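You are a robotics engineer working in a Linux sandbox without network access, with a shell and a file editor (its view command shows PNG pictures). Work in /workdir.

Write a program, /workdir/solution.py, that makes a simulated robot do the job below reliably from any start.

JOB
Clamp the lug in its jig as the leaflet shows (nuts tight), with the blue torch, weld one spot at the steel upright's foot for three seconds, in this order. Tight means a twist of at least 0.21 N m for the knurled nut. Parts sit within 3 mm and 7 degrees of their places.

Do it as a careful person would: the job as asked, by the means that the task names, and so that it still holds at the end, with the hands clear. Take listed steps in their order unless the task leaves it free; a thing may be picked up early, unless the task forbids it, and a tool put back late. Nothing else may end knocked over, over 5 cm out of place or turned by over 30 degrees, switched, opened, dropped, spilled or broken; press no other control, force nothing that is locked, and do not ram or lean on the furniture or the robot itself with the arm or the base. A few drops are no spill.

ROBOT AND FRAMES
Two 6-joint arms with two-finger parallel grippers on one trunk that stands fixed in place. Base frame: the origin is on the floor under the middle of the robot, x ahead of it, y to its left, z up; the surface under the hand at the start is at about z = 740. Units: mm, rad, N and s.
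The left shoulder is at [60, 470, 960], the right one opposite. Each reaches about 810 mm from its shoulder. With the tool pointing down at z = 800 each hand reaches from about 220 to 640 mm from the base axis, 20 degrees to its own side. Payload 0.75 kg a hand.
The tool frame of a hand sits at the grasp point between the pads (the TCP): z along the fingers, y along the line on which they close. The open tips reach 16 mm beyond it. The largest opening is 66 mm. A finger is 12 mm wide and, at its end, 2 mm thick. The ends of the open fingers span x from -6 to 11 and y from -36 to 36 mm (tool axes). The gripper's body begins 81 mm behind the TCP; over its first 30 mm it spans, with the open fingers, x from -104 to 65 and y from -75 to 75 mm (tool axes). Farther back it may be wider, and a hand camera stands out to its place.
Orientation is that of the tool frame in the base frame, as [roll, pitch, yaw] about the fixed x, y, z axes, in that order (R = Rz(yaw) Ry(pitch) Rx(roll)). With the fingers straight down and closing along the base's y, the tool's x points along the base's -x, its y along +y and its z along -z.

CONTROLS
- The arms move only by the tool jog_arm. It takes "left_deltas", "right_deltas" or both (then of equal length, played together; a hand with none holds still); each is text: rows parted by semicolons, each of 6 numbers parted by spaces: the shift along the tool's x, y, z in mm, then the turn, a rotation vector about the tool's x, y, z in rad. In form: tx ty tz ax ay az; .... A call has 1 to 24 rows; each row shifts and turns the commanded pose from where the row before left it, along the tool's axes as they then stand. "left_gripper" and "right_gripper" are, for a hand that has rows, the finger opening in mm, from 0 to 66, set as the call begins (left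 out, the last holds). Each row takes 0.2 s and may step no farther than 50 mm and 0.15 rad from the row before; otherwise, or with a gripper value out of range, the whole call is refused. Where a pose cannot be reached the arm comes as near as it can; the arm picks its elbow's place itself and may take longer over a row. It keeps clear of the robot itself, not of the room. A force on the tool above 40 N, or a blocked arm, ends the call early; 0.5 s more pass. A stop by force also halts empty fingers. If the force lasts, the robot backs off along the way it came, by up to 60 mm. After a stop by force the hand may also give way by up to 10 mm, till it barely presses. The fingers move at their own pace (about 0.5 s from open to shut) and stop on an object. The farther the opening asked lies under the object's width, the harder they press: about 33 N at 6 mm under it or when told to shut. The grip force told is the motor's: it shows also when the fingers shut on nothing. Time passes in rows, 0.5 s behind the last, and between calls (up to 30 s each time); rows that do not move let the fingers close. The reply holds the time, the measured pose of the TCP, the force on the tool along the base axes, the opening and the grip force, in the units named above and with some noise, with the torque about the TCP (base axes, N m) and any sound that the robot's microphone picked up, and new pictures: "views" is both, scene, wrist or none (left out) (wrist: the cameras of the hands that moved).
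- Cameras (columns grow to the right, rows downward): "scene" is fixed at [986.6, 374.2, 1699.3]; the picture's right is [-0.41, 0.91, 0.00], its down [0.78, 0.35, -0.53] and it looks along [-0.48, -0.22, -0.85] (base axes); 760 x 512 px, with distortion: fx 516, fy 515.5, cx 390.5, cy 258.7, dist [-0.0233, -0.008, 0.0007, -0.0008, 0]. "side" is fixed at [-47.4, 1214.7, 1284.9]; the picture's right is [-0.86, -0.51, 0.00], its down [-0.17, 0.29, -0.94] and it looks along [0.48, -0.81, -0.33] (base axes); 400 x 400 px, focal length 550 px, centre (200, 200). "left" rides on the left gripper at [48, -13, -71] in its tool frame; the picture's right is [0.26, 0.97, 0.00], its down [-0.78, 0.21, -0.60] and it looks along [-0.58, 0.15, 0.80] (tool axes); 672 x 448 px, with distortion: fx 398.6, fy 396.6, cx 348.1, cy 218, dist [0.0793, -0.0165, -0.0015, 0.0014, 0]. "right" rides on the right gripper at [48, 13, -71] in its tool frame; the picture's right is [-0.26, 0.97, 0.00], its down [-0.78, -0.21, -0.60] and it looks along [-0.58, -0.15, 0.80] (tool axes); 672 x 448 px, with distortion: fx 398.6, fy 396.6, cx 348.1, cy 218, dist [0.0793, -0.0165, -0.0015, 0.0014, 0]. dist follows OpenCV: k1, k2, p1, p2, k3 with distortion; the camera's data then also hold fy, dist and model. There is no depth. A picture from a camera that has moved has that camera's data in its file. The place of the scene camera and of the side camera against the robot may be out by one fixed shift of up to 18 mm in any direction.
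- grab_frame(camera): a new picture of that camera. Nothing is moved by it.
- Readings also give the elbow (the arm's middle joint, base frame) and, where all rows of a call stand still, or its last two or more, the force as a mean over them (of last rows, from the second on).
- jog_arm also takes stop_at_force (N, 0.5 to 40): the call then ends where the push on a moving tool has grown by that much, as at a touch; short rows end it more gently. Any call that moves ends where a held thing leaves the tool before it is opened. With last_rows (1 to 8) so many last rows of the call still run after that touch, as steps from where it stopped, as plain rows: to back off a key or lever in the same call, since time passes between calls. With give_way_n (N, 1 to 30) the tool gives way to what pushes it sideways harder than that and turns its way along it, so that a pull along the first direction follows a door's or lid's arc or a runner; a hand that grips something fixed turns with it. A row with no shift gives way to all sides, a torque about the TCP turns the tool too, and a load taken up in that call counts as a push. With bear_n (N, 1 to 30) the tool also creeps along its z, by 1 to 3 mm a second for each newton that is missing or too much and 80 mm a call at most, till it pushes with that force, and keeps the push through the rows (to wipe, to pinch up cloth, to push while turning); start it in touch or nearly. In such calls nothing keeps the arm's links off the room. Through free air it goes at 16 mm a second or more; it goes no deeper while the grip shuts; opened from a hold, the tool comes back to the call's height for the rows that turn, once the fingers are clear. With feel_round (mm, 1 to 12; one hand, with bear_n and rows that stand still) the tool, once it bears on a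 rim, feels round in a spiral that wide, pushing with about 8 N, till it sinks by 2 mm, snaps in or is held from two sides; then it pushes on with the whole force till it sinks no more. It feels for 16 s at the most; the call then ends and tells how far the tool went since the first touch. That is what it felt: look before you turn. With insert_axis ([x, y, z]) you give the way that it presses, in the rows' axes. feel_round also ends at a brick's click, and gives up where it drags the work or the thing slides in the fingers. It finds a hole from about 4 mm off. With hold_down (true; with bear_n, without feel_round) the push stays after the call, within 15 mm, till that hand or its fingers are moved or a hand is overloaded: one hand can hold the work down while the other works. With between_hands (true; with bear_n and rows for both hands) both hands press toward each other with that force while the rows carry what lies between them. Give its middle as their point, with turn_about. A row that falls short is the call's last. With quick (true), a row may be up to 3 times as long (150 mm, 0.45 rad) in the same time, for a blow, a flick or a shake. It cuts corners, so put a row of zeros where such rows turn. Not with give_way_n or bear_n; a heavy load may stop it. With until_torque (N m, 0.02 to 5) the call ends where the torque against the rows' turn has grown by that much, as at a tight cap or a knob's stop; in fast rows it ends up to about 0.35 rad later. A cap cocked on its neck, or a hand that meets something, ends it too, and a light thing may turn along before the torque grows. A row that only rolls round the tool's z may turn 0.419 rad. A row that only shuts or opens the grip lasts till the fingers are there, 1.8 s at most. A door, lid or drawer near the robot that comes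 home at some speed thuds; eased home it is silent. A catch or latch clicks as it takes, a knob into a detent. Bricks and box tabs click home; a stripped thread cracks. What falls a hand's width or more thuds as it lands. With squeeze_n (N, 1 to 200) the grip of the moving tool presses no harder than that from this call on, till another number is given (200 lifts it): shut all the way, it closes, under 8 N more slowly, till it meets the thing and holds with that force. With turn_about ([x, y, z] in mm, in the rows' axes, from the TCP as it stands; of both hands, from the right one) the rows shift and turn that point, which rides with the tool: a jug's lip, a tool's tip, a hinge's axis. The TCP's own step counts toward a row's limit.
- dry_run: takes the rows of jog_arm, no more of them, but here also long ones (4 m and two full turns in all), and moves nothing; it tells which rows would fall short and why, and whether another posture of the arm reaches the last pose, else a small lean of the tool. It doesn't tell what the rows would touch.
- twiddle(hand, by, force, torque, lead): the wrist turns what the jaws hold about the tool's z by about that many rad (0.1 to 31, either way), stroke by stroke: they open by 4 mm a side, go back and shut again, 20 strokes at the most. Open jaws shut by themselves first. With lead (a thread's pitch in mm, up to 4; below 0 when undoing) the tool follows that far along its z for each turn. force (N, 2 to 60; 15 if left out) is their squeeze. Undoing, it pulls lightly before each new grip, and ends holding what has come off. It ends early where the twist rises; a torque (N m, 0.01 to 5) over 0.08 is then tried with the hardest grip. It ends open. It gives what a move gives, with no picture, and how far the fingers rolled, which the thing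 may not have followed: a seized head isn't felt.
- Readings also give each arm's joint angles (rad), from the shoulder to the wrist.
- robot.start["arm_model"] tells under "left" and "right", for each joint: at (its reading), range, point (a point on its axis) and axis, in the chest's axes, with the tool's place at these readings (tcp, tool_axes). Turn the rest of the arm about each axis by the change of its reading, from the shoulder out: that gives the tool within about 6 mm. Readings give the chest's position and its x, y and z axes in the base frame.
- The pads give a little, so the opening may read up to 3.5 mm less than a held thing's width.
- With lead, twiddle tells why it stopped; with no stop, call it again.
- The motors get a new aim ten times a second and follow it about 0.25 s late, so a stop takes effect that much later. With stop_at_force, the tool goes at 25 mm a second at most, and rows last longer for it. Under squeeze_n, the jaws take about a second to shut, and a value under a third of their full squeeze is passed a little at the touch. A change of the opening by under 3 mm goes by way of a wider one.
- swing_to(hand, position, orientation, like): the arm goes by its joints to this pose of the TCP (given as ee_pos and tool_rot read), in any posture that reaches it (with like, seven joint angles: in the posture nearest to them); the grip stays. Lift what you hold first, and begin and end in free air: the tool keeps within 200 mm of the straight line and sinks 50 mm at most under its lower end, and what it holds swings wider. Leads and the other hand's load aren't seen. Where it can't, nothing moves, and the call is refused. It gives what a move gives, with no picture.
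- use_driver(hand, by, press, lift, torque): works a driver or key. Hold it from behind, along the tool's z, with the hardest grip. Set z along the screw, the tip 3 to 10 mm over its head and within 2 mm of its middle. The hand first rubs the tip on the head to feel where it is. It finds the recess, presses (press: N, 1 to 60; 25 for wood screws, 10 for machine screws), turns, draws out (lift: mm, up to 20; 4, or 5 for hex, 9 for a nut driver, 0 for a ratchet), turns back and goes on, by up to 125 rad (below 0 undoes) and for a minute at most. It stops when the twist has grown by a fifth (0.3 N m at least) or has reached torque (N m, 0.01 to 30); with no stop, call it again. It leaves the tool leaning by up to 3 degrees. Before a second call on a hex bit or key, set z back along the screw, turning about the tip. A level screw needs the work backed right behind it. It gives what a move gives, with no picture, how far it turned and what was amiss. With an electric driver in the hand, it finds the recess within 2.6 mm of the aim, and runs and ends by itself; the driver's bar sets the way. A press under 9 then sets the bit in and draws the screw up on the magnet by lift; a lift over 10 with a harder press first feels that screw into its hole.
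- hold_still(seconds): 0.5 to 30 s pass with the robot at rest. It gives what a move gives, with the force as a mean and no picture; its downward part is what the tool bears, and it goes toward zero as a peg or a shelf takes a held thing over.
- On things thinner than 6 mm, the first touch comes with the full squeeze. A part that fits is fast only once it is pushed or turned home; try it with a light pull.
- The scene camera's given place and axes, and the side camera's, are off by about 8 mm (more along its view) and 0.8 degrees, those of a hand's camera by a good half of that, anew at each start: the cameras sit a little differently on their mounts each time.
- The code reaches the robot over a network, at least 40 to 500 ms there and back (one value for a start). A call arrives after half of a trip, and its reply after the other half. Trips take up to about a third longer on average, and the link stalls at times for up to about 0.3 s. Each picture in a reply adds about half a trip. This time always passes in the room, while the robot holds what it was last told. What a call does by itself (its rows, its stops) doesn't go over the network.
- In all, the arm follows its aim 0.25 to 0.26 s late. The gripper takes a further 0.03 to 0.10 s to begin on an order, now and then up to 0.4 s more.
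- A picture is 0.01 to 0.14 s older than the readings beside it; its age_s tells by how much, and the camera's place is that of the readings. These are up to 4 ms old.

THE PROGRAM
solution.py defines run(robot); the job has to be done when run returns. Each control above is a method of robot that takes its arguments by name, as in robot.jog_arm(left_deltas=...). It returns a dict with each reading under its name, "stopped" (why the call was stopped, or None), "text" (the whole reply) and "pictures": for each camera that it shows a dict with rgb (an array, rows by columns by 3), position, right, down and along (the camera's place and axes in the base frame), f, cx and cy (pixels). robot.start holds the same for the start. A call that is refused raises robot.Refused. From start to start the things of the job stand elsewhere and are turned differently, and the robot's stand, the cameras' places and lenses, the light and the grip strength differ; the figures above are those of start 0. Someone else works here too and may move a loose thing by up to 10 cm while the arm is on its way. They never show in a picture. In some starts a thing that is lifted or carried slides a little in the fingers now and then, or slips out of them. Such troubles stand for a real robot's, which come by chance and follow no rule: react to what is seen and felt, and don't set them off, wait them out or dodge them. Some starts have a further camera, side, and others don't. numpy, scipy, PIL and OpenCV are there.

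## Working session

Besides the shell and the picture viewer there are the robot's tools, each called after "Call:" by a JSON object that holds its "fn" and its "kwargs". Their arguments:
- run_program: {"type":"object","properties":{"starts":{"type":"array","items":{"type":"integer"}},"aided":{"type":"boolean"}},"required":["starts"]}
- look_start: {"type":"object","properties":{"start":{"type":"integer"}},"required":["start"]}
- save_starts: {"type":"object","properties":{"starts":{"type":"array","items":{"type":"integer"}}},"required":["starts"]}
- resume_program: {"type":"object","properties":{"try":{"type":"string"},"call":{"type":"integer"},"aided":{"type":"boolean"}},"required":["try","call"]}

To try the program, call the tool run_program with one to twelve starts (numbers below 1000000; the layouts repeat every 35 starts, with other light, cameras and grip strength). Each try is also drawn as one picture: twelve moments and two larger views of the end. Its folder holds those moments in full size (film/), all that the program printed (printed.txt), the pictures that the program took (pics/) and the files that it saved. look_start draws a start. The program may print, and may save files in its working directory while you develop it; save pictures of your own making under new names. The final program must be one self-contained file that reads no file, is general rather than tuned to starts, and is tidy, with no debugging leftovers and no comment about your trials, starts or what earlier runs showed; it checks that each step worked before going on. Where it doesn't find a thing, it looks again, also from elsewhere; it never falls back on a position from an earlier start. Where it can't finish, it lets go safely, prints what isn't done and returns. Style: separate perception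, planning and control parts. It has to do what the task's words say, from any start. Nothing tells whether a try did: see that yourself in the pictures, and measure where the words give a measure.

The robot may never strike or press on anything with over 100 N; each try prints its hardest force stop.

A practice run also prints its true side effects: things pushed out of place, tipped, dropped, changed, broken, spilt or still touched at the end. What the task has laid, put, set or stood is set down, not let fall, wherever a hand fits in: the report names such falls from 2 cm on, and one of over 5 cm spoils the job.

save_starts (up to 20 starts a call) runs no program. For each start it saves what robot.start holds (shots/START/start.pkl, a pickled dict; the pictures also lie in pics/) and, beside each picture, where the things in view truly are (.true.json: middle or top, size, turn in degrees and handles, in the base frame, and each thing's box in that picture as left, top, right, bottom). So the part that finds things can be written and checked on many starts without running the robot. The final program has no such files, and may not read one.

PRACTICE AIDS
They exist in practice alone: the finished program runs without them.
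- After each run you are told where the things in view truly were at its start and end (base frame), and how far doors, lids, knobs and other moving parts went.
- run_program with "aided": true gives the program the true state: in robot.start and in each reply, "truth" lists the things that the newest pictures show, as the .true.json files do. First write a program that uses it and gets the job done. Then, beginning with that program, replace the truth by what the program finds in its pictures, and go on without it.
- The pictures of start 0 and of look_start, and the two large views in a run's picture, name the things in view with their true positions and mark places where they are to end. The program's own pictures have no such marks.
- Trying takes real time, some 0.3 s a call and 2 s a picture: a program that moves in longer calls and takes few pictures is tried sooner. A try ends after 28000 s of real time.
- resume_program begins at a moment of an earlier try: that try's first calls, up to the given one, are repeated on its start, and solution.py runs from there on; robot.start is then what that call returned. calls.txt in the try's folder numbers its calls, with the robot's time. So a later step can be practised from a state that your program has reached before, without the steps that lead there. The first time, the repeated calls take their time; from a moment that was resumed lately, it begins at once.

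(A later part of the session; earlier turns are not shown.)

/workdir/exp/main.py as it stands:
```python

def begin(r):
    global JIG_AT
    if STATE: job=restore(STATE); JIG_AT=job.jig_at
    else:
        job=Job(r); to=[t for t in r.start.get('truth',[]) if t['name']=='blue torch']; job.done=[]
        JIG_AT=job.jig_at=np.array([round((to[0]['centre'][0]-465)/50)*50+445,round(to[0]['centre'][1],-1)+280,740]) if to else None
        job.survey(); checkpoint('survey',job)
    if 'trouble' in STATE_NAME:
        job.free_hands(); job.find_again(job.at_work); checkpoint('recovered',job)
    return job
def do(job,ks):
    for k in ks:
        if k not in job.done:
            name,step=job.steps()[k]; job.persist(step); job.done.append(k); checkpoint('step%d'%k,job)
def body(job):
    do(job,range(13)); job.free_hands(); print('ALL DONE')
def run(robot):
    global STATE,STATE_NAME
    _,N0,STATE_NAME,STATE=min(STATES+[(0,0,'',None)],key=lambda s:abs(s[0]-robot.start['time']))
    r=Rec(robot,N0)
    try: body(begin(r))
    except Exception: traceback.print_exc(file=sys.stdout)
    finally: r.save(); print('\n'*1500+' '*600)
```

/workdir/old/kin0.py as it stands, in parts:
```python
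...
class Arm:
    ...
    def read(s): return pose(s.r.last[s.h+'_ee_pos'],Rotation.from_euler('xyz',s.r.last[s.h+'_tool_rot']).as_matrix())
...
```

```bash
cd /workdir; ls -la . tmp src src_v2 src_v1 | head -120; cat build.py; diff -r src src_v2 && echo src_same; md5sum solution.py
```

```text
.:
total 252
drwxr-xr-x  19 agent agent   4096 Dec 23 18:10 .
drwxr-xr-x  22 root  root    4096 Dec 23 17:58 ..
-rw-r--r--   1 agent agent   2293 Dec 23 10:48 al.py
-rw-r--r--   1 agent agent   2153 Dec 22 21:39 ba.py
-rw-r--r--   1 agent agent   1058 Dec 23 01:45 build.py
drwxr-xr-x   2 agent agent   4096 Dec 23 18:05 dbg
-rw-r--r--   1 agent agent   1705 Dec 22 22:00 dev.py
-rwxr-xr-x   1 agent agent    187 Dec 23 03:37 dg
drwxr-xr-x   2 agent agent   4096 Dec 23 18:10 exp
drwxr-xr-x   4 agent agent   4096 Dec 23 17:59 old
drwxr-xr-x   2 agent agent   4096 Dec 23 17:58 pics
-rwxr-xr-x   1 agent agent    333 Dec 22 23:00 pr
drwxr-xr-x 197 agent agent  12288 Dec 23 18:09 runs
drwxr-xr-x  37 agent agent   4096 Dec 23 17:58 shots
-rw-r--r--   1 agent agent   3445 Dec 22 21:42 shp.py
-rw-r--r--   1 agent agent 124455 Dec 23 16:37 solution.py
drwxr-xr-x   2 agent agent   4096 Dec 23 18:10 src
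drwxr-xr-x   2 agent agent   4096 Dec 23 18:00 src_bak_028
drwxr-xr-x   2 agent agent   4096 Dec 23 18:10 src_bak_035
drwxr-xr-x   2 agent agent   4096 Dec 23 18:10 src_bak_036
drwxr-xr-x   2 agent agent   4096 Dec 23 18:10 src_bak_040
drwxr-xr-x   2 agent agent   4096 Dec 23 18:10 src_bak_041
drwxr-xr-x   2 agent agent   4096 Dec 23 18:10 src_bak_042
drwxr-xr-x   2 agent agent   4096 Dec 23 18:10 src_v1
drwxr-xr-x   2 agent agent   4096 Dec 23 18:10 src_v2
drwxr-xr-x   3 agent agent   4096 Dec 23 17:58 start0
-rw-r--r--   1 agent agent    300 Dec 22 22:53 sub.py
-rw-r--r--   1 agent agent   1179 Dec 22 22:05 tile.py
drwxr-xr-x   3 agent agent   4096 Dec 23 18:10 tmp
-rw-r--r--   1 agent agent   2130 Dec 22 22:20 viz.py

src:
total 156
drwxr-xr-x  2 agent agent  4096 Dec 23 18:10 .
drwxr-xr-x 19 agent agent  4096 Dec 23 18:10 ..
-rw-r--r--  1 agent agent  7284 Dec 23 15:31 a_geom.py
-rw-r--r--  1 agent agent  9536 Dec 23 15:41 b_shapes.py
-rw-r--r--  1 agent agent 18002 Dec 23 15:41 c_fit.py
-rw-r--r--  1 agent agent  4159 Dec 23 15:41 d_hand.py
-rw-r--r--  1 agent agent  7598 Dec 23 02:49 e_model.py
-rw-r--r--  1 agent agent 19218 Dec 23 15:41 f_bench.py
-rw-r--r--  1 agent agent 25388 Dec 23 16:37 g_plan.py
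-rw-r--r--  1 agent agent 10220 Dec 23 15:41 h_arm.py
-rw-r--r--  1 agent agent 26592 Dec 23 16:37 j_job.py
-rw-r--r--  1 agent agent   510 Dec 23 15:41 z_run.py

src_v1:
total 8
drwxr-xr-x  2 agent agent 4096 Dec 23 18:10 .
drwxr-xr-x 19 agent agent 4096 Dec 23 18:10 ..

src_v2:
total 8
drwxr-xr-x  2 agent agent 4096 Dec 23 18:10 .
drwxr-xr-x 19 agent agent 4096 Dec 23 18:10 ..

tmp:
total 13464
drwxr-xr-x  3 agent agent    4096 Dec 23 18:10 .
drwxr-xr-x 19 agent agent    4096 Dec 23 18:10 ..
-rw-r--r--  1 agent agent    1376 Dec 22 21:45 P.json
-rw-r--r--  1 agent agent  379304 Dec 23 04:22 a.png
-rw-r--r--  1 agent agent  966977 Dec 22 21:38 b.png
-rw-r--r--  1 agent agent   12072 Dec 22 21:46 cal.pkl
-rw-r--r--  1 agent agent     570 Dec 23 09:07 ctl.py
-rw-r--r--  1 agent agent    3274 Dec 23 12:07 e.py
-rw-r--r--  1 agent agent    2033 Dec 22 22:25 f.py
-rw-r--r--  1 agent agent    2048 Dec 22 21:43 g.py
-rw-r--r--  1 agent agent     496 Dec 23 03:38 gl.py
-rw-r--r--  1 agent agent     709 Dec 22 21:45 h.py
-rw-r--r--  1 agent agent    1922 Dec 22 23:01 lag.py
-rw-r--r--  1 agent agent     830 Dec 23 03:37 nuts.py
-rw-r--r--  1 agent agent     467 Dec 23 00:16 o1
-rw-r--r--  1 agent agent     622 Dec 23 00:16 o2
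-rw-r--r--  1 agent agent    2502 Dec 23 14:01 p0.txt
-rw-r--r--  1 agent agent    2272 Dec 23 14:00 p1.txt
-rw-r--r--  1 agent agent    1344 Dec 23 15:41 plan.py
-rw-r--r--  1 agent agent 4132811 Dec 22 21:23 sc0.png
-rw-r--r--  1 agent agent 4194401 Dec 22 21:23 sc1.png
-rw-r--r--  1 agent agent 3986460 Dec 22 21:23 sc2.png
-rw-r--r--  1 agent agent     834 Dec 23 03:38 sl.py
-rwxr-xr-x  1 agent agent     362 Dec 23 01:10 st.sh
-rw-r--r--  1 agent agent    1455 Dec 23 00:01 surv.py
-rw-r--r--  1 agent agent     439 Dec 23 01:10 track.py
-rw-r--r--  1 agent agent     516 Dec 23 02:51 u.py
drwxr-xr-x  2 agent agent    4096 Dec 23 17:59 v
-rw-r--r--  1 agent agent    1398 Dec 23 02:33 w.py
-rw-r--r--  1 agent agent     701 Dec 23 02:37 w2.py
-rw-r--r--  1 agent agent     305 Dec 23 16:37 x.py
"""python3 build.py [exp/file.py] [run:start call]  -> solution.py (debug);  python3 build.py final"""
import sys,glob,base64,zlib,re
import os
a=sys.argv[1:]
src=''.join(open(f).read() for f in sorted(glob.glob('src/[a-z]_*.py')))
if a[:1]==['final']:
    src=''.join(l for l in src.splitlines(True) if '#DBG' not in l)
    src=re.sub(r'\n{4,}','\n\n\n',src).rstrip()+'\n'
else:
    src+=open('dbg/rec.py').read(); states=[]
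    for r,n in zip(a[1::2],a[2::2]):
        n=int(n); d='runs/'+r.replace(':','_start'); d=d if os.path.isdir(d) else glob.glob(d+'_*')[0]; f=sorted(glob.glob(d+f'/state_{n:04d}_*.pkl'),key=os.path.getmtime)[-1]; print(f)
        t=[float(l.split()[1]) for l in open(d+'/calls.txt') if l.split()[:1]==[str(n)]][0]
        states.append((t,n,f,base64.b64encode(zlib.compress(open(f,'rb').read())).decode()))
    src+=f'STATES={states!r}\n'+(open('exp/main.py').read() if a[0].startswith('exp/m_') else '')+open(a[0]).read()
compile(src,'solution.py','exec'); open('solution.py','w').write(src); print(len(src.splitlines()),'lines')
Only in src: a_geom.py
Only in src: b_shapes.py
Only in src: c_fit.py
Only in src: d_hand.py
Only in src: e_model.py
Only in src: f_bench.py
Only in src: g_plan.py
Only in src: h_arm.py
Only in src: j_job.py
Only in src: z_run.py
62ccc9192f1899f2010c03de77a5e88a  solution.py
```

```bash
cd /workdir; ls -la runs/045_start1401 runs/045_start1401/* | head -40; cat runs/045_start1401/printed.txt; tail -5 runs/045_start1401/calls.txt; df -h . | tail -1
```

```text
runs/045_start1401:
total 16
drwxr-xr-x   2 agent agent  4096 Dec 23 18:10 .
drwxr-xr-x 197 agent agent 12288 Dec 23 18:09 ..
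/dev/vda        252G  5.3G   76G   7% /ls: cannot access 'runs/045_start1401/*': No such file or directory
cat: runs/045_start1401/printed.txt: No such file or directory
tail: cannot open 'runs/045_start1401/calls.txt' for reading: No such file or directory
```

```bash
cd /workdir; python3 - <<'E'
import glob,re
src=''.join(open(f).read() for f in sorted(glob.glob('src/[a-z]_*.py')))
src=''.join(l for l in src.splitlines(True) if '#DBG' not in l)
src=re.sub(r'\n{4,}','\n\n\n',src).rstrip()+'\n'
print(src==open('solution.py').read()); compile(src,'s','exec')
E
grep -n "STANDOFF" solution.py; cp solution.py final_v2.py; cp src/*.py src_v2/; grep -n "open(\|DBG\|truth\|pickle\|imwrite\|\.save(" solution.py; grep -n "print(" solution.py
```

```text
True
1214:STANDOFF = 12.0  # from the nozzle to the corner
1407:    places = pose(CORNER - STANDOFF * unit(aims + unit([0, 1, -1]))) @ places
2241:            if abs(standoff - STANDOFF) > 5.5 or abs(along) > 12:
2178:        print(f"The nut met a twist of {max(twists):.2f} N m in {len(twists)} hard strokes.")
2218:                print(f"The trigger was held for {arm.time - began:.1f} s.")
2243:            print(f"The nozzle is {standoff:.0f} mm from the corner.")
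2324:                print(f"Trouble: {trouble}.")
2346:            print(f"Done: {steps.pop(0)[0]}.")
2348:        print(f"Stopped: {trouble}. Not done: {'; '.join(name for name, _ in steps)}.")
2353:            print(f"The hands are not clear yet: {trouble}.")
```

```bash
cd /workdir; grep -v '#DBG' src/j_job.py; cat src/z_run.py
```

```text
# ======================================================================================
# Control: the job
# ======================================================================================

LIGHT, HARD = 8, 200  # squeezes in N; the hard one leaves the grip its whole strength
TIGHT = 0.21  # N m
PITCH = 1.25  # of the studs' thread
WELD_SECONDS = 3.3  # with a margin for a gripper that begins late


class Job:
    def __init__(self, robot):
        self.robot, self.arms = robot, [Arm(robot, "left"), Arm(robot, "right")]
        self.bench = Bench()
        self.planner = Planner(self.bench, self.arms)
        self.at_work, self.taken_at = None, np.zeros(3)  # the thing that a hand last went for, and where
        self.before = None  # the overview from before the step
        self.welded = False

    def other(self, arm):
        return self.arms[arm is self.arms[0]]

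    def travel(self, arm, posture, **options):
        arm.swing(*self.planner.route(arm, posture), **options)

    def rest(self, arm):
        if min(np.abs(arm.wanted - posture).max() for posture in (REST, ASIDE)) > 0.02:
            self.travel(arm, REST)

    def views(self, *arms):
        views = {arm: arm.view() for arm in arms}
        for arm, view in views.items():
            other = self.other(arm)
            if apart(arm.tool, other.tool)[0] < 350:
                mask_hand(view, other.tool, other.gap, HAND_HULLS)
        return views

    def look_from(self, arm, posture):
        self.rest(self.other(arm))
        self.travel(arm, posture, opening=OPEN)
        return arm.view()

    # ---- Looking around

    def find_jig(self):
        """Put the world's origin under the jig."""
        for point, arm in itertools.product([(20, -20, 0), (20, -160, 0), (20, 120, 0), (120, 0, 0)], self.arms[::-1]):
            posture = self.planner.overlook(arm, np.array(point), 370)
            tool = None if posture is None else self.bench.find_jig(self.look_from(arm, posture))
            if tool is not None:
                offset = (arm.tool - tool)[:3, 3] * [1, 1, 0]
                for each in self.arms:
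                    each.calibration.origin += offset
                return
        raise Trouble("the jig was not found")

    def calibrate(self, arm):
        for _ in range(10):
            self.bench.watch({arm: self.look_from(arm, self.planner.lesson(arm))}, [self.bench.jig])
            if len(arm.calibration.sightings) == 5:
                return
        raise Trouble(f"the {arm.hand} camera does not make out the jig")

    def overview(self):
        """The scene camera's view, with both arms drawn back."""
        for arm in self.arms:
            self.rest(arm)
        self.arms[0].swing(ASIDE)
        picture = self.robot.grab_frame(camera="scene")["pictures"]["scene"]
        return View(picture, Frame(np.eye(4)), pose(-self.arms[0].calibration.origin) @ camera_pose(picture))

    def examine(self, thing, clues):
        """Look from three sides for a thing that may be near some points. Tells whether it is."""
        thing.rest_at(pose(clues.mean(0) - thing.middle) @ thing.place)
        arm = self.arms[bool(thing.middle[1] + self.arms[0].calibration.origin[1] < 0)]
        views = [self.look_from(arm, posture) for posture in self.planner.around(arm, thing)]
        return bool(views) and self.bench.examine(views, thing, clues)

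    def look_for(self, sets, point, distance, fallen):
        """Look down on a point and strike off the sets that show. Gives the points where others were only glimpsed."""
        arm, glimpses = self.arms[bool(point[1] < 0)], []
        posture = self.planner.overlook(arm, np.r_[point[:2], 0], distance)
        if sets and posture is not None:
            view = self.look_from(arm, posture)
            for members in list(sets):
                share = self.bench.spot(view, members, fallen)
                if share and (self.examine(members[0], members[0].middle[None]) if fallen else share > 0.55):
                    self.bench.things += members
                    sets.remove(members)
                elif share and not fallen:
                    glimpses.append(members[0].middle)
        return glimpses

    def search(self, sets, points, fallen=False):
        """Look down on points, one after the other, till each set of things is found."""
        self.bench.things, self.bench.surveyed = self.bench.besides(*sum(sets, [])), False
        for distance, point in itertools.product((250, 300) if fallen else (330, 260), points):
            for glimpse in self.look_for(sets, point, distance, fallen):
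                self.look_for(sets, glimpse, 250, fallen)
            if not sets:
                return
        raise Trouble("not found: " + ", ".join(members[0].kind.name for members in sets), attempts=2)

    def survey(self):
        self.find_jig()
        for arm, side, kinds in ((self.arms[1], -1, (TORCH, NUT, NUT)), (self.arms[0], 1, (BOARD, CLAMP, CLAMP))):
            self.calibrate(arm)
            self.search([new_set(kind) for kind in kinds], sweep(side))
        self.bench.surveyed = True

    def find_again(self, thing):
        """Find out where a thing is now and how it lies, and where the board is if it stood on that."""
        company = [other for other in self.bench.set_of(thing) if other is not thing]
        if company and company[0].kind is BOARD:
            self.search([company], sweep_from(company[0].middle))
        rested = thing.middle if self.bench.borne(thing) else self.taken_at
        likely, now = (rested + thing.middle) / 2, self.overview()
        balls = np.vstack([arm_balls(arm, arm.q, OPEN) for arm in self.arms])
        patches = self.bench.changes(self.before, now, balls, thing.shape.radius) + [(1.2, rested[None])]
        patches.sort(key=lambda patch: (np.linalg.norm(patch[1].mean(0) - likely) + 200) / patch[0])
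        self.bench.surveyed = False
        if not any(self.examine(thing, points) for _, points in patches[:5]):
            self.search([[thing]], sweep_from(likely), fallen=True)
        self.bench.surveyed = True

    # ---- Taking and setting down

    def take(self, move):
        arm, thing, kind = move.arm, move.thing, move.thing.kind
        self.at_work, self.taken_at, planned = thing, thing.middle, thing.place
        width, approach = move.pinch.width, move.grasp @ skew(move.askew, move.toward)

        def locate(view, span):
            if not self.bench.locate(view, thing, span) or apart(planned, thing.place)[1] > 25:
                raise Trouble(f"the {kind.name} has moved")

        locate(self.look_from(arm, within_reach(arm, shift(z=30) @ backed(planned @ approach, 70))), 12)
        arm.glide(backed(thing.place @ approach, 35))
        locate(arm.view(), np.clip(1.3 * apart(planned, thing.place)[0], 4, 10))
        tool = thing.place @ approach
        arm.glide(backed(tool, 22), pace=4, opening=opening_for(move.pinch, move.askew))
        arm.settle(backed(tool, 16), 1.2)
        arm.glide(backed(tool, 3), pace=3)
        arm.settle(tool, 0.8)
        miss = to_step(inv(arm.tool @ pose(PAD)) @ tool @ pose(PAD))
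        if np.linalg.norm(miss[:3]) > 5.5:
            raise Trouble(f"the hand does not get down to the {kind.name}")
        arm.grip(0, squeeze_n=HARD)
        if not 0.8 * width - 2.5 < arm.gap < 1.05 * width + 2.2 + move.askew / 4:
            raise Trouble(f"the fingers missed the {kind.name}")
        arm.held, arm.held_gap = thing, min(arm.gap, width)
        arm.hold = pose(PAD) @ from_step(miss * [1, 0, 1, 0, 1, 0]) @ inv(move.grasp @ pose(PAD))
        arm.glide(shift(z=kind.entry + 16) @ tool, pace=3, free=False)

    def sight(self, arms, anchors, learn=True):
        """Look at what the first arm holds. Gives the tool's pose on it, as that arm has to be told it here."""
        arm, thing, views = arms[0], arms[0].held, self.views(*arms)
        if belied(self.bench.watch(views, anchors, learn=learn), thing, 0.52):
            self.bench.refit_hold(views, arm)
            if belied(self.bench.watch(views, anchors, learn=False), thing, 0.4):
                raise Trouble(f"the {thing.kind.name} does not show in the fingers")
        seen = pose(thing.place[:3, 3], (arm.tool @ arm.hold)[:3, :3])
        return inv(seen) @ arm.tool

    def bring(self, move, above, aside=0.0, watched=False):
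        """Carry what the arm holds to above its goal, and get the other arm to look on. Gives the arms that look."""
        arm, helper, kind = move.arm, self.other(move.arm), move.thing.kind
        tool = move.goal @ inv(arm.hold)
        self.travel(arm, within_reach(arm, shift(0, aside, above + 45) @ tool))
        arm.glide(shift(0, aside, above + 18) @ tool, pace=8)
        arm.glide(shift(0, aside, above) @ tool, pace=5)
        if watched:
            posture = self.planner.viewpoint(helper, arm, [tool, arm.tool, backed(tool, 35)],
                                             Thing(kind, Frame(shift(z=kind.entry) @ move.goal)))
            if posture is not None:
                self.travel(helper, posture, opening=OPEN)
                return [arm, helper]
        return [arm]

    def sink(self, arms, anchors, goal, entry, depth):
        """Steer the held thing down by sight till it is at `depth` or gets no farther. Gives its offset then."""
        arm, waits, pressed, expected = arms[0], 0, 0.0, np.inf
        for _ in range(16):
            self.sight(arms, anchors, learn=False)
            offset = (arm.held.place - goal)[:3, 3]
            sideways, height = -offset[:2].clip(-3, 3), offset[2]
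            pressed = pressed + height - expected if height < entry + 1.5 else 0.0
            pressed = max(0.0, pressed, (arm.tool - arm.calibration.tool(arm.wanted))[2, 3] - 3)
            if height < depth + 0.6 or pressed > 5:
                break
            if height > entry + 4:
                down = 0.7 * (height - entry - 1)
            elif height > entry - 1.5 and np.linalg.norm(sideways) > (0.5 + 0.1 * waits if entry else 3) and waits < 5:
                down, waits = 0.0, waits + 1
            else:
                down = min(3.5 if height > entry - 2 else 7, height - depth + 1.5, 7.5 - pressed)
            if arm.steer(0.8 * sideways, down):
                break
            expected = height - down
        return offset

    def lower(self, arms, anchors, goal, entry=0.0, caught=2.5, depth=0.0, aside=0.0):
        """Bring the held thing down onto its goal, which meets it at `entry` and guides it from `caught` on."""
        arm = arms[0]
        for aim in np.vstack([np.zeros((2, 2)), circle(0, 0, 1.2, 4)]):
            for hover in (shift(0, 0.8 * aside, entry + 14), shift(0, 0.3 * aside, entry + 7)):
                tool = goal @ self.sight(arms, anchors)
                if clearance(shift(z=caught) @ tool, arm.gap, self.bench.besides(arm.held)) < -2:
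                    raise Trouble(f"the {arm.held.kind.name} has slid too far in the fingers")
                arm.glide(hover @ tool, pace=3)
            x, y, z = self.sink(arms, anchors, shift(*aim) @ goal, entry, depth)
            if z < caught and np.hypot(x, y) < (1.9 if entry else 5):
                return
            lifts = [shift(-x, aside - y, max(z, entry) + height - z) for height in (10, 26)]
            arm.glide(shift(z=max(3, entry - z)) @ arm.tool, *(lifts @ arm.tool), pace=3, free=False)
        raise Trouble(f"the {arm.held.kind.name} does not go down onto its place")

    def lay_down(self, move):
        """Set the held thing down on the table: by sight if it is held as planned."""
        arm, thing = move.arm, move.thing
        arms = self.bring(move, 25)
        if move.pinch:
            self.lower(arms, self.bench.fixed, move.goal)
        else:
            arm.glide(shift(z=-1) @ move.goal @ inv(arm.hold), pace=2, free=False)
        arm.let_go()
        thing.rest_at(move.goal)
        if not self.bench.locate(arm.view(), thing, 8, SURE):
            self.find_again(thing)

    def insert(self, move):
        """Put the held thing on its seat, let go, and see that it rests there."""
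        arm, thing, kind = move.arm, move.thing, move.thing.kind
        arms, seat = self.bring(move, kind.entry + 25, kind.aside, True), canted(move.goal, kind, -move.cant)
        self.lower(arms, self.bench.fixed, move.goal, kind.entry, kind.caught + move.cant / 7, kind.depth, kind.aside)
        if move.cant:
            arm.right_up(5 + move.cant / 5)
            thing.rest_at(seat)
        x, y, z = thing.place[:3, 3]
        if kind is NUT:
            self.rest(self.other(arm))
            self.start_thread(arm, shift(x, y, z))
            arms = [arm]
        arm.let_go()
        thing.rest_at(pose((x, y, z if kind is NUT else seat[2, 3]), seat[:3, :3]))
        if not self.bench.confirm(self.views(*arms), thing, seat):
            raise Trouble(f"the {kind.name} does not rest on its seat")
        self.rest(self.other(arm))

    def install(self, kind, seat, whim):
        """Take one step toward having a part of this kind fixed on the seat. Tells whether it is."""
        for thing in self.bench.loose(kind):
            if thing.sits_on(seat):
                if kind is NUT:
                    self.screw_down(thing, seat, whim)
                self.bench.fix(thing, seat)
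                return True
        move = self.planner.next_move(self.bench.loose(kind), seat, whim)
        self.take(move)
        (self.insert if move.final else self.lay_down)(move)
        return False

    def inspect(self, whim):
        """Look again at the parts that merely stand in slots. They count as loose till they are installed anew."""
        arm, parts = self.arms[0], [thing for thing in self.bench.things if thing.kind in (UPRIGHT, GUSSET)]
        self.bench.fixed = [thing for thing in self.bench.fixed if thing not in parts]
        views = {arm: self.look_from(arm, self.planner.side_view(arm, (-0.6, 1, 1), whim))}
        for thing in parts:
            if not self.bench.confirm(views, thing, thing.place):
                self.find_again(thing)
        return True

    # ---- The nuts

    def start_thread(self, arm, axis):
        """Turn a nut that has just been put on its stud as far as the hand gets."""
        tools = axis @ shift(z=-1.5) @ rz(-np.arange(0, 121, STROKE_STEP)) @ inv(axis) @ arm.tool
        room = clearance(tools, opening_for(NUT.pinches[0]), self.bench.besides(arm.held))
        good = (arm.calibration.margin(tools) > 0.04) & (room > 1)
        count = np.argmin(np.r_[True, good[1:], False])
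        arm.follow([arm.calibration.joints(tool) for tool in tools[:count]], free=False)

    def nut_height(self, arm, nut, seat):
        """Measure how high a nut on its stud is above its seat."""
        x, y, _ = nut.place[:3, 3]
        if not shown(self.bench.watch(self.views(arm), self.bench.fixed, nut), nut):
            raise Trouble("the nut does not show on its stud")
        nut.rest_at(shift(x, y, max(nut.place[2, 3], seat[2, 3])))
        return nut.place[2, 3] - seat[2, 3]

    @staticmethod
    def stroke(arm, nut, grasps, squeeze, legs=1):
        """Take the hand round the nut and, open, back again. Gives the twist (N m) that it read after each leg."""
        arm.settle(nut.place @ grasps[0], 1.5)
        postures, twists = [arm.calibration.joints(nut.place @ grasp) for grasp in grasps], []
        if squeeze:
            arm.grip(0, rows=3, squeeze_n=squeeze)
        if arm.gap < NUT.pinches[0].width - 6:
            raise Trouble("the fingers missed the nut")
        for leg in np.array_split(postures[1:], legs):
            arm.follow(leg, free=not squeeze)
            twists.append((arm.moment + np.cross(arm.force, arm.tool[:3, :3] @ PAD) / 1000)[2])
        arm.follow(postures[-1:] * 2 + postures[::-1], opening=opening_for(NUT.pinches[0]))
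        return np.array(twists)

    def run_down(self, arm, nut, seat, grasps):
        """Turn a nut with long strokes, well farther than it seems to need. The light grip slips once it is down."""
        advance = PITCH * STROKE_STEP * (len(grasps) - 1) / 360
        x, y, _ = nut.place[:3, 3]
        heights = np.arange(self.nut_height(arm, nut, seat), -2, -advance)
        arm.glide(nut.place @ grasps[0], pace=3)
        for height in heights:
            nut.rest_at(shift(x, y, seat[2, 3] + max(0, height)))
            self.stroke(arm, nut, grasps, LIGHT)
        if self.nut_height(arm, nut, seat) > 2:
            raise Trouble("the nut does not run down its stud")

    def tighten(self, arm, nut, grasps):
        """Turn a nut with short, hard strokes, till several of them have met more twist than is asked for."""
        grasps = grasps[max(0, len(grasps) // 2 - 2):][:5]
        stroke = functools.partial(self.stroke, arm, nut, grasps, legs=len(grasps) - 1)
        arm.glide(nut.place @ grasps[0])
        idle, twists = (stroke(0) + stroke(0)) / 2, []
        while len(twists) < 24 and sum(twist > TIGHT for twist in twists) < 4:
            twists.append(max(stroke(HARD) - idle))
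        if max(twists) <= TIGHT:
            raise Trouble("the nut does not get tight")
        print(f"The nut met a twist of {max(twists):.2f} N m in {len(twists)} hard strokes.")

    def screw_down(self, nut, seat, whim):
        self.at_work = nut
        nut.rest_at(shift(*seat[:2, 3], nut.place[2, 3]))
        arm, grasps = self.planner.strokes(nut, whim)
        self.rest(self.other(arm))
        self.travel(arm, within_reach(arm, shift(z=45) @ nut.place @ grasps[0]), opening=opening_for(NUT.pinches[0]))
        arm.glide(shift(z=22) @ nut.place @ grasps[0], pace=6)
        self.run_down(arm, nut, seat, grasps)
        self.tighten(arm, nut, grasps)
        arm.let_go()
        arm.anchor()

    # ---- The weld

    def aim(self, arms, goal):
        """Shift the torch by sight till its nozzle is where it is in the goal."""
        arm, torch = arms[0], arms[0].held
        for mm in (12, 5, 1.5, 0, 0, 0):
            self.sight(arms, self.bench.fixed)
            if apart(torch.place, goal)[1] > 12:
                raise Trouble("the torch turns in the fingers")
            miss = mismatch(torch.place @ NOZZLE, goal @ NOZZLE)[:3]
            if np.all(abs(miss) < (4, 2, 2)):
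                break
            arm.glide(pose(miss + (0, -mm, mm)) @ arm.tool, pace=2)

    @staticmethod
    def squeeze_trigger(arm):
        """Hold the trigger down for the weld's time. The fingers shut and open equally late after their orders."""
        arm.grip(50, rows=1)
        before = arm.time
        arm.grip(50, rows=1)
        began, overhead = arm.time, min(arm.time - before - ROW, 1.2)
        try:
            arm.grip(0, rows=2, squeeze_n=HARD)
            down = "click" in arm.heard or -3 < arm.gap - TORCH.pinches[0].width < 3.5
            if down:
                arm.grip(0, rows=max(1, round((began + WELD_SECONDS - arm.time - overhead) / ROW)))
                print(f"The trigger was held for {arm.time - began:.1f} s.")
        finally:
            arm.grip(OPEN, rows=1)
        return down

    def tack(self, move):
        """Weld the spot: one hand holds the torch at the corner, and the other squeezes its trigger."""
        arm, other, torch = move.arm, self.other(move.arm), move.thing
        self.bring(move, 85, -40)
        for height in (50, 25):
            self.sight([arm], self.bench.fixed)
            move, squeeze = self.planner.weld(torch)
            arm.glide(shift(0, -25, height) @ move.goal @ move.grasp, pace=5)
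        self.travel(other, within_reach(other, backed(move.goal @ squeeze, 110)), opening=OPEN)
        lookout = other.wanted
        try:
            self.aim([arm, other], move.goal)
            for distance in (45, 0):
                other.glide(backed(torch.place @ squeeze, distance), pace=6)
                self.sight([arm, other], self.bench.fixed)
            other.settle(torch.place @ squeeze, 1)
            along, *across = (torch.place @ NOZZLE)[:3, 3] - CORNER
            standoff = np.hypot(*across)
            if abs(standoff - STANDOFF) > 5.5 or abs(along) > 12:
                raise Trouble("the nozzle is not at the corner")
            print(f"The nozzle is {standoff:.0f} mm from the corner.")
            self.welded = self.squeeze_trigger(other)
            if not self.welded:
                raise Trouble("the trigger did not go down")
        finally:
            if other.wanted is not lookout:
                other.glide(backed(other.tool, 70), free=False)
                other.swing(lookout)
            self.rest(other)
        arm.glide(shift(0, -20, 40) @ arm.tool)

    def hang_up(self, arm):
        """Put the torch back in its stand. It goes there high up, which lifts its hose clear of the forks."""
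        torch, (stand,) = arm.held, self.bench.loose(STAND)
        move = Move(0, arm, torch, goal=stand.place @ CRADLE)
        arm.swing(within_reach(arm, shift(z=290 - torch.place[2, 3]) @ arm.tool),
                  within_reach(arm, shift(20, -20, 190) @ move.goal @ inv(arm.hold)))
        self.lower(self.bring(move, 45, watched=True), [stand], move.goal, caught=6, depth=2)
        if apart(torch.place, move.goal)[1] > 5:
            raise Trouble("the torch does not go down into its stand")
        arm.glide(shift(z=-2) @ move.goal @ inv(arm.hold), pace=2, free=False)
        arm.let_go()
        torch.rest_at(move.goal)
        if not self.bench.locate(arm.view(), torch, 5):
            raise Trouble("the torch does not rest in its stand")

    def check_bead(self, whim):
        """Look for the bead, from a second side if need be. Without one, the spot counts as not welded."""
        arm = self.arms[1]
        for way in ((-0.3, -1, 1), (0.3, -1, 1.4)):
            view = self.look_from(arm, self.planner.side_view(arm, way, whim))
            self.bench.watch({arm: view}, self.bench.fixed)
            if self.bench.bead(view):
                return True
        self.welded = False
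        raise Trouble("no bead shows at the corner")

    def weld(self, whim):
        """Take one step toward the spot being welded and the torch being back. Tells whether they are."""
        (torch,), (stand,) = self.bench.loose(TORCH), self.bench.loose(STAND)
        if not self.welded:
            move, _ = self.planner.weld(torch, whim)
            self.take(move)
            self.tack(move)
        elif max(apart(torch.place, stand.place @ CRADLE)) < 20:
            return self.check_bead(whim)
        else:
            move = self.planner.next_move([torch], stand.place @ CRADLE, whim)
            self.take(move)
        self.hang_up(move.arm)
        return False

    # ---- The whole

    def free_hands(self, anywhere=False):
        """Get the empty hands clear of the things, and set down what a hand still holds."""
        for arm in sorted(self.arms, key=lambda arm: arm.held is not None):
            arm.anchor()
            if arm.held:
                arm.swing(within_reach(arm, shift(z=35) @ arm.tool), free=False)
                if arm.held.kind is TORCH and not anywhere:
                    self.hang_up(arm)
                else:
                    self.lay_down(self.planner.put_aside(arm))
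            elif arm.tool[2, 3] < TALLEST:
                arm.let_go()
            self.rest(arm)

    def persist(self, step):
        """Repeat a step till it tells that it is done. After a trouble, clear up and look what is where."""
        self.before, self.at_work, troubles, upset = self.overview(), None, [], False
        for _ in range(24):
            try:
                if upset:
                    self.free_hands()
                    if self.at_work:
                        self.find_again(self.at_work)
                    self.at_work, upset = None, False
                if step(whim=0.3 * len(troubles)):
                    return
            except Trouble as trouble:
                print(f"Trouble: {trouble}.")
                troubles.append(str(trouble))
                upset = True
                if troubles.count(str(trouble)) >= trouble.attempts or len(troubles) > 9:
                    raise
        raise Trouble("the attempts lead nowhere")

    def steps(self):
        """The job's steps in their order, each with its name."""
        fitting = [(name, functools.partial(self.install, kind, seat)) for name, kind, seat in LEAFLET]
        refitting = [(f"re{name} if it has shifted", step) for name, step in fitting[-3:]]
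        return fitting + [("look the parts over", self.inspect), *refitting,
                          ("weld the spot and put the torch back", self.weld)]


def run(robot):
    job = Job(robot)
    steps = job.steps()
    try:
        job.survey()
        while steps:
            job.persist(steps[0][1])
            print(f"Done: {steps.pop(0)[0]}.")
    except Exception as trouble:
        print(f"Stopped: {trouble}. Not done: {'; '.join(name for name, _ in steps)}.")
    for anywhere in (False, True):
        try:
            return job.free_hands(anywhere)
        except Exception as trouble:
            print(f"The hands are not clear yet: {trouble}.")
```

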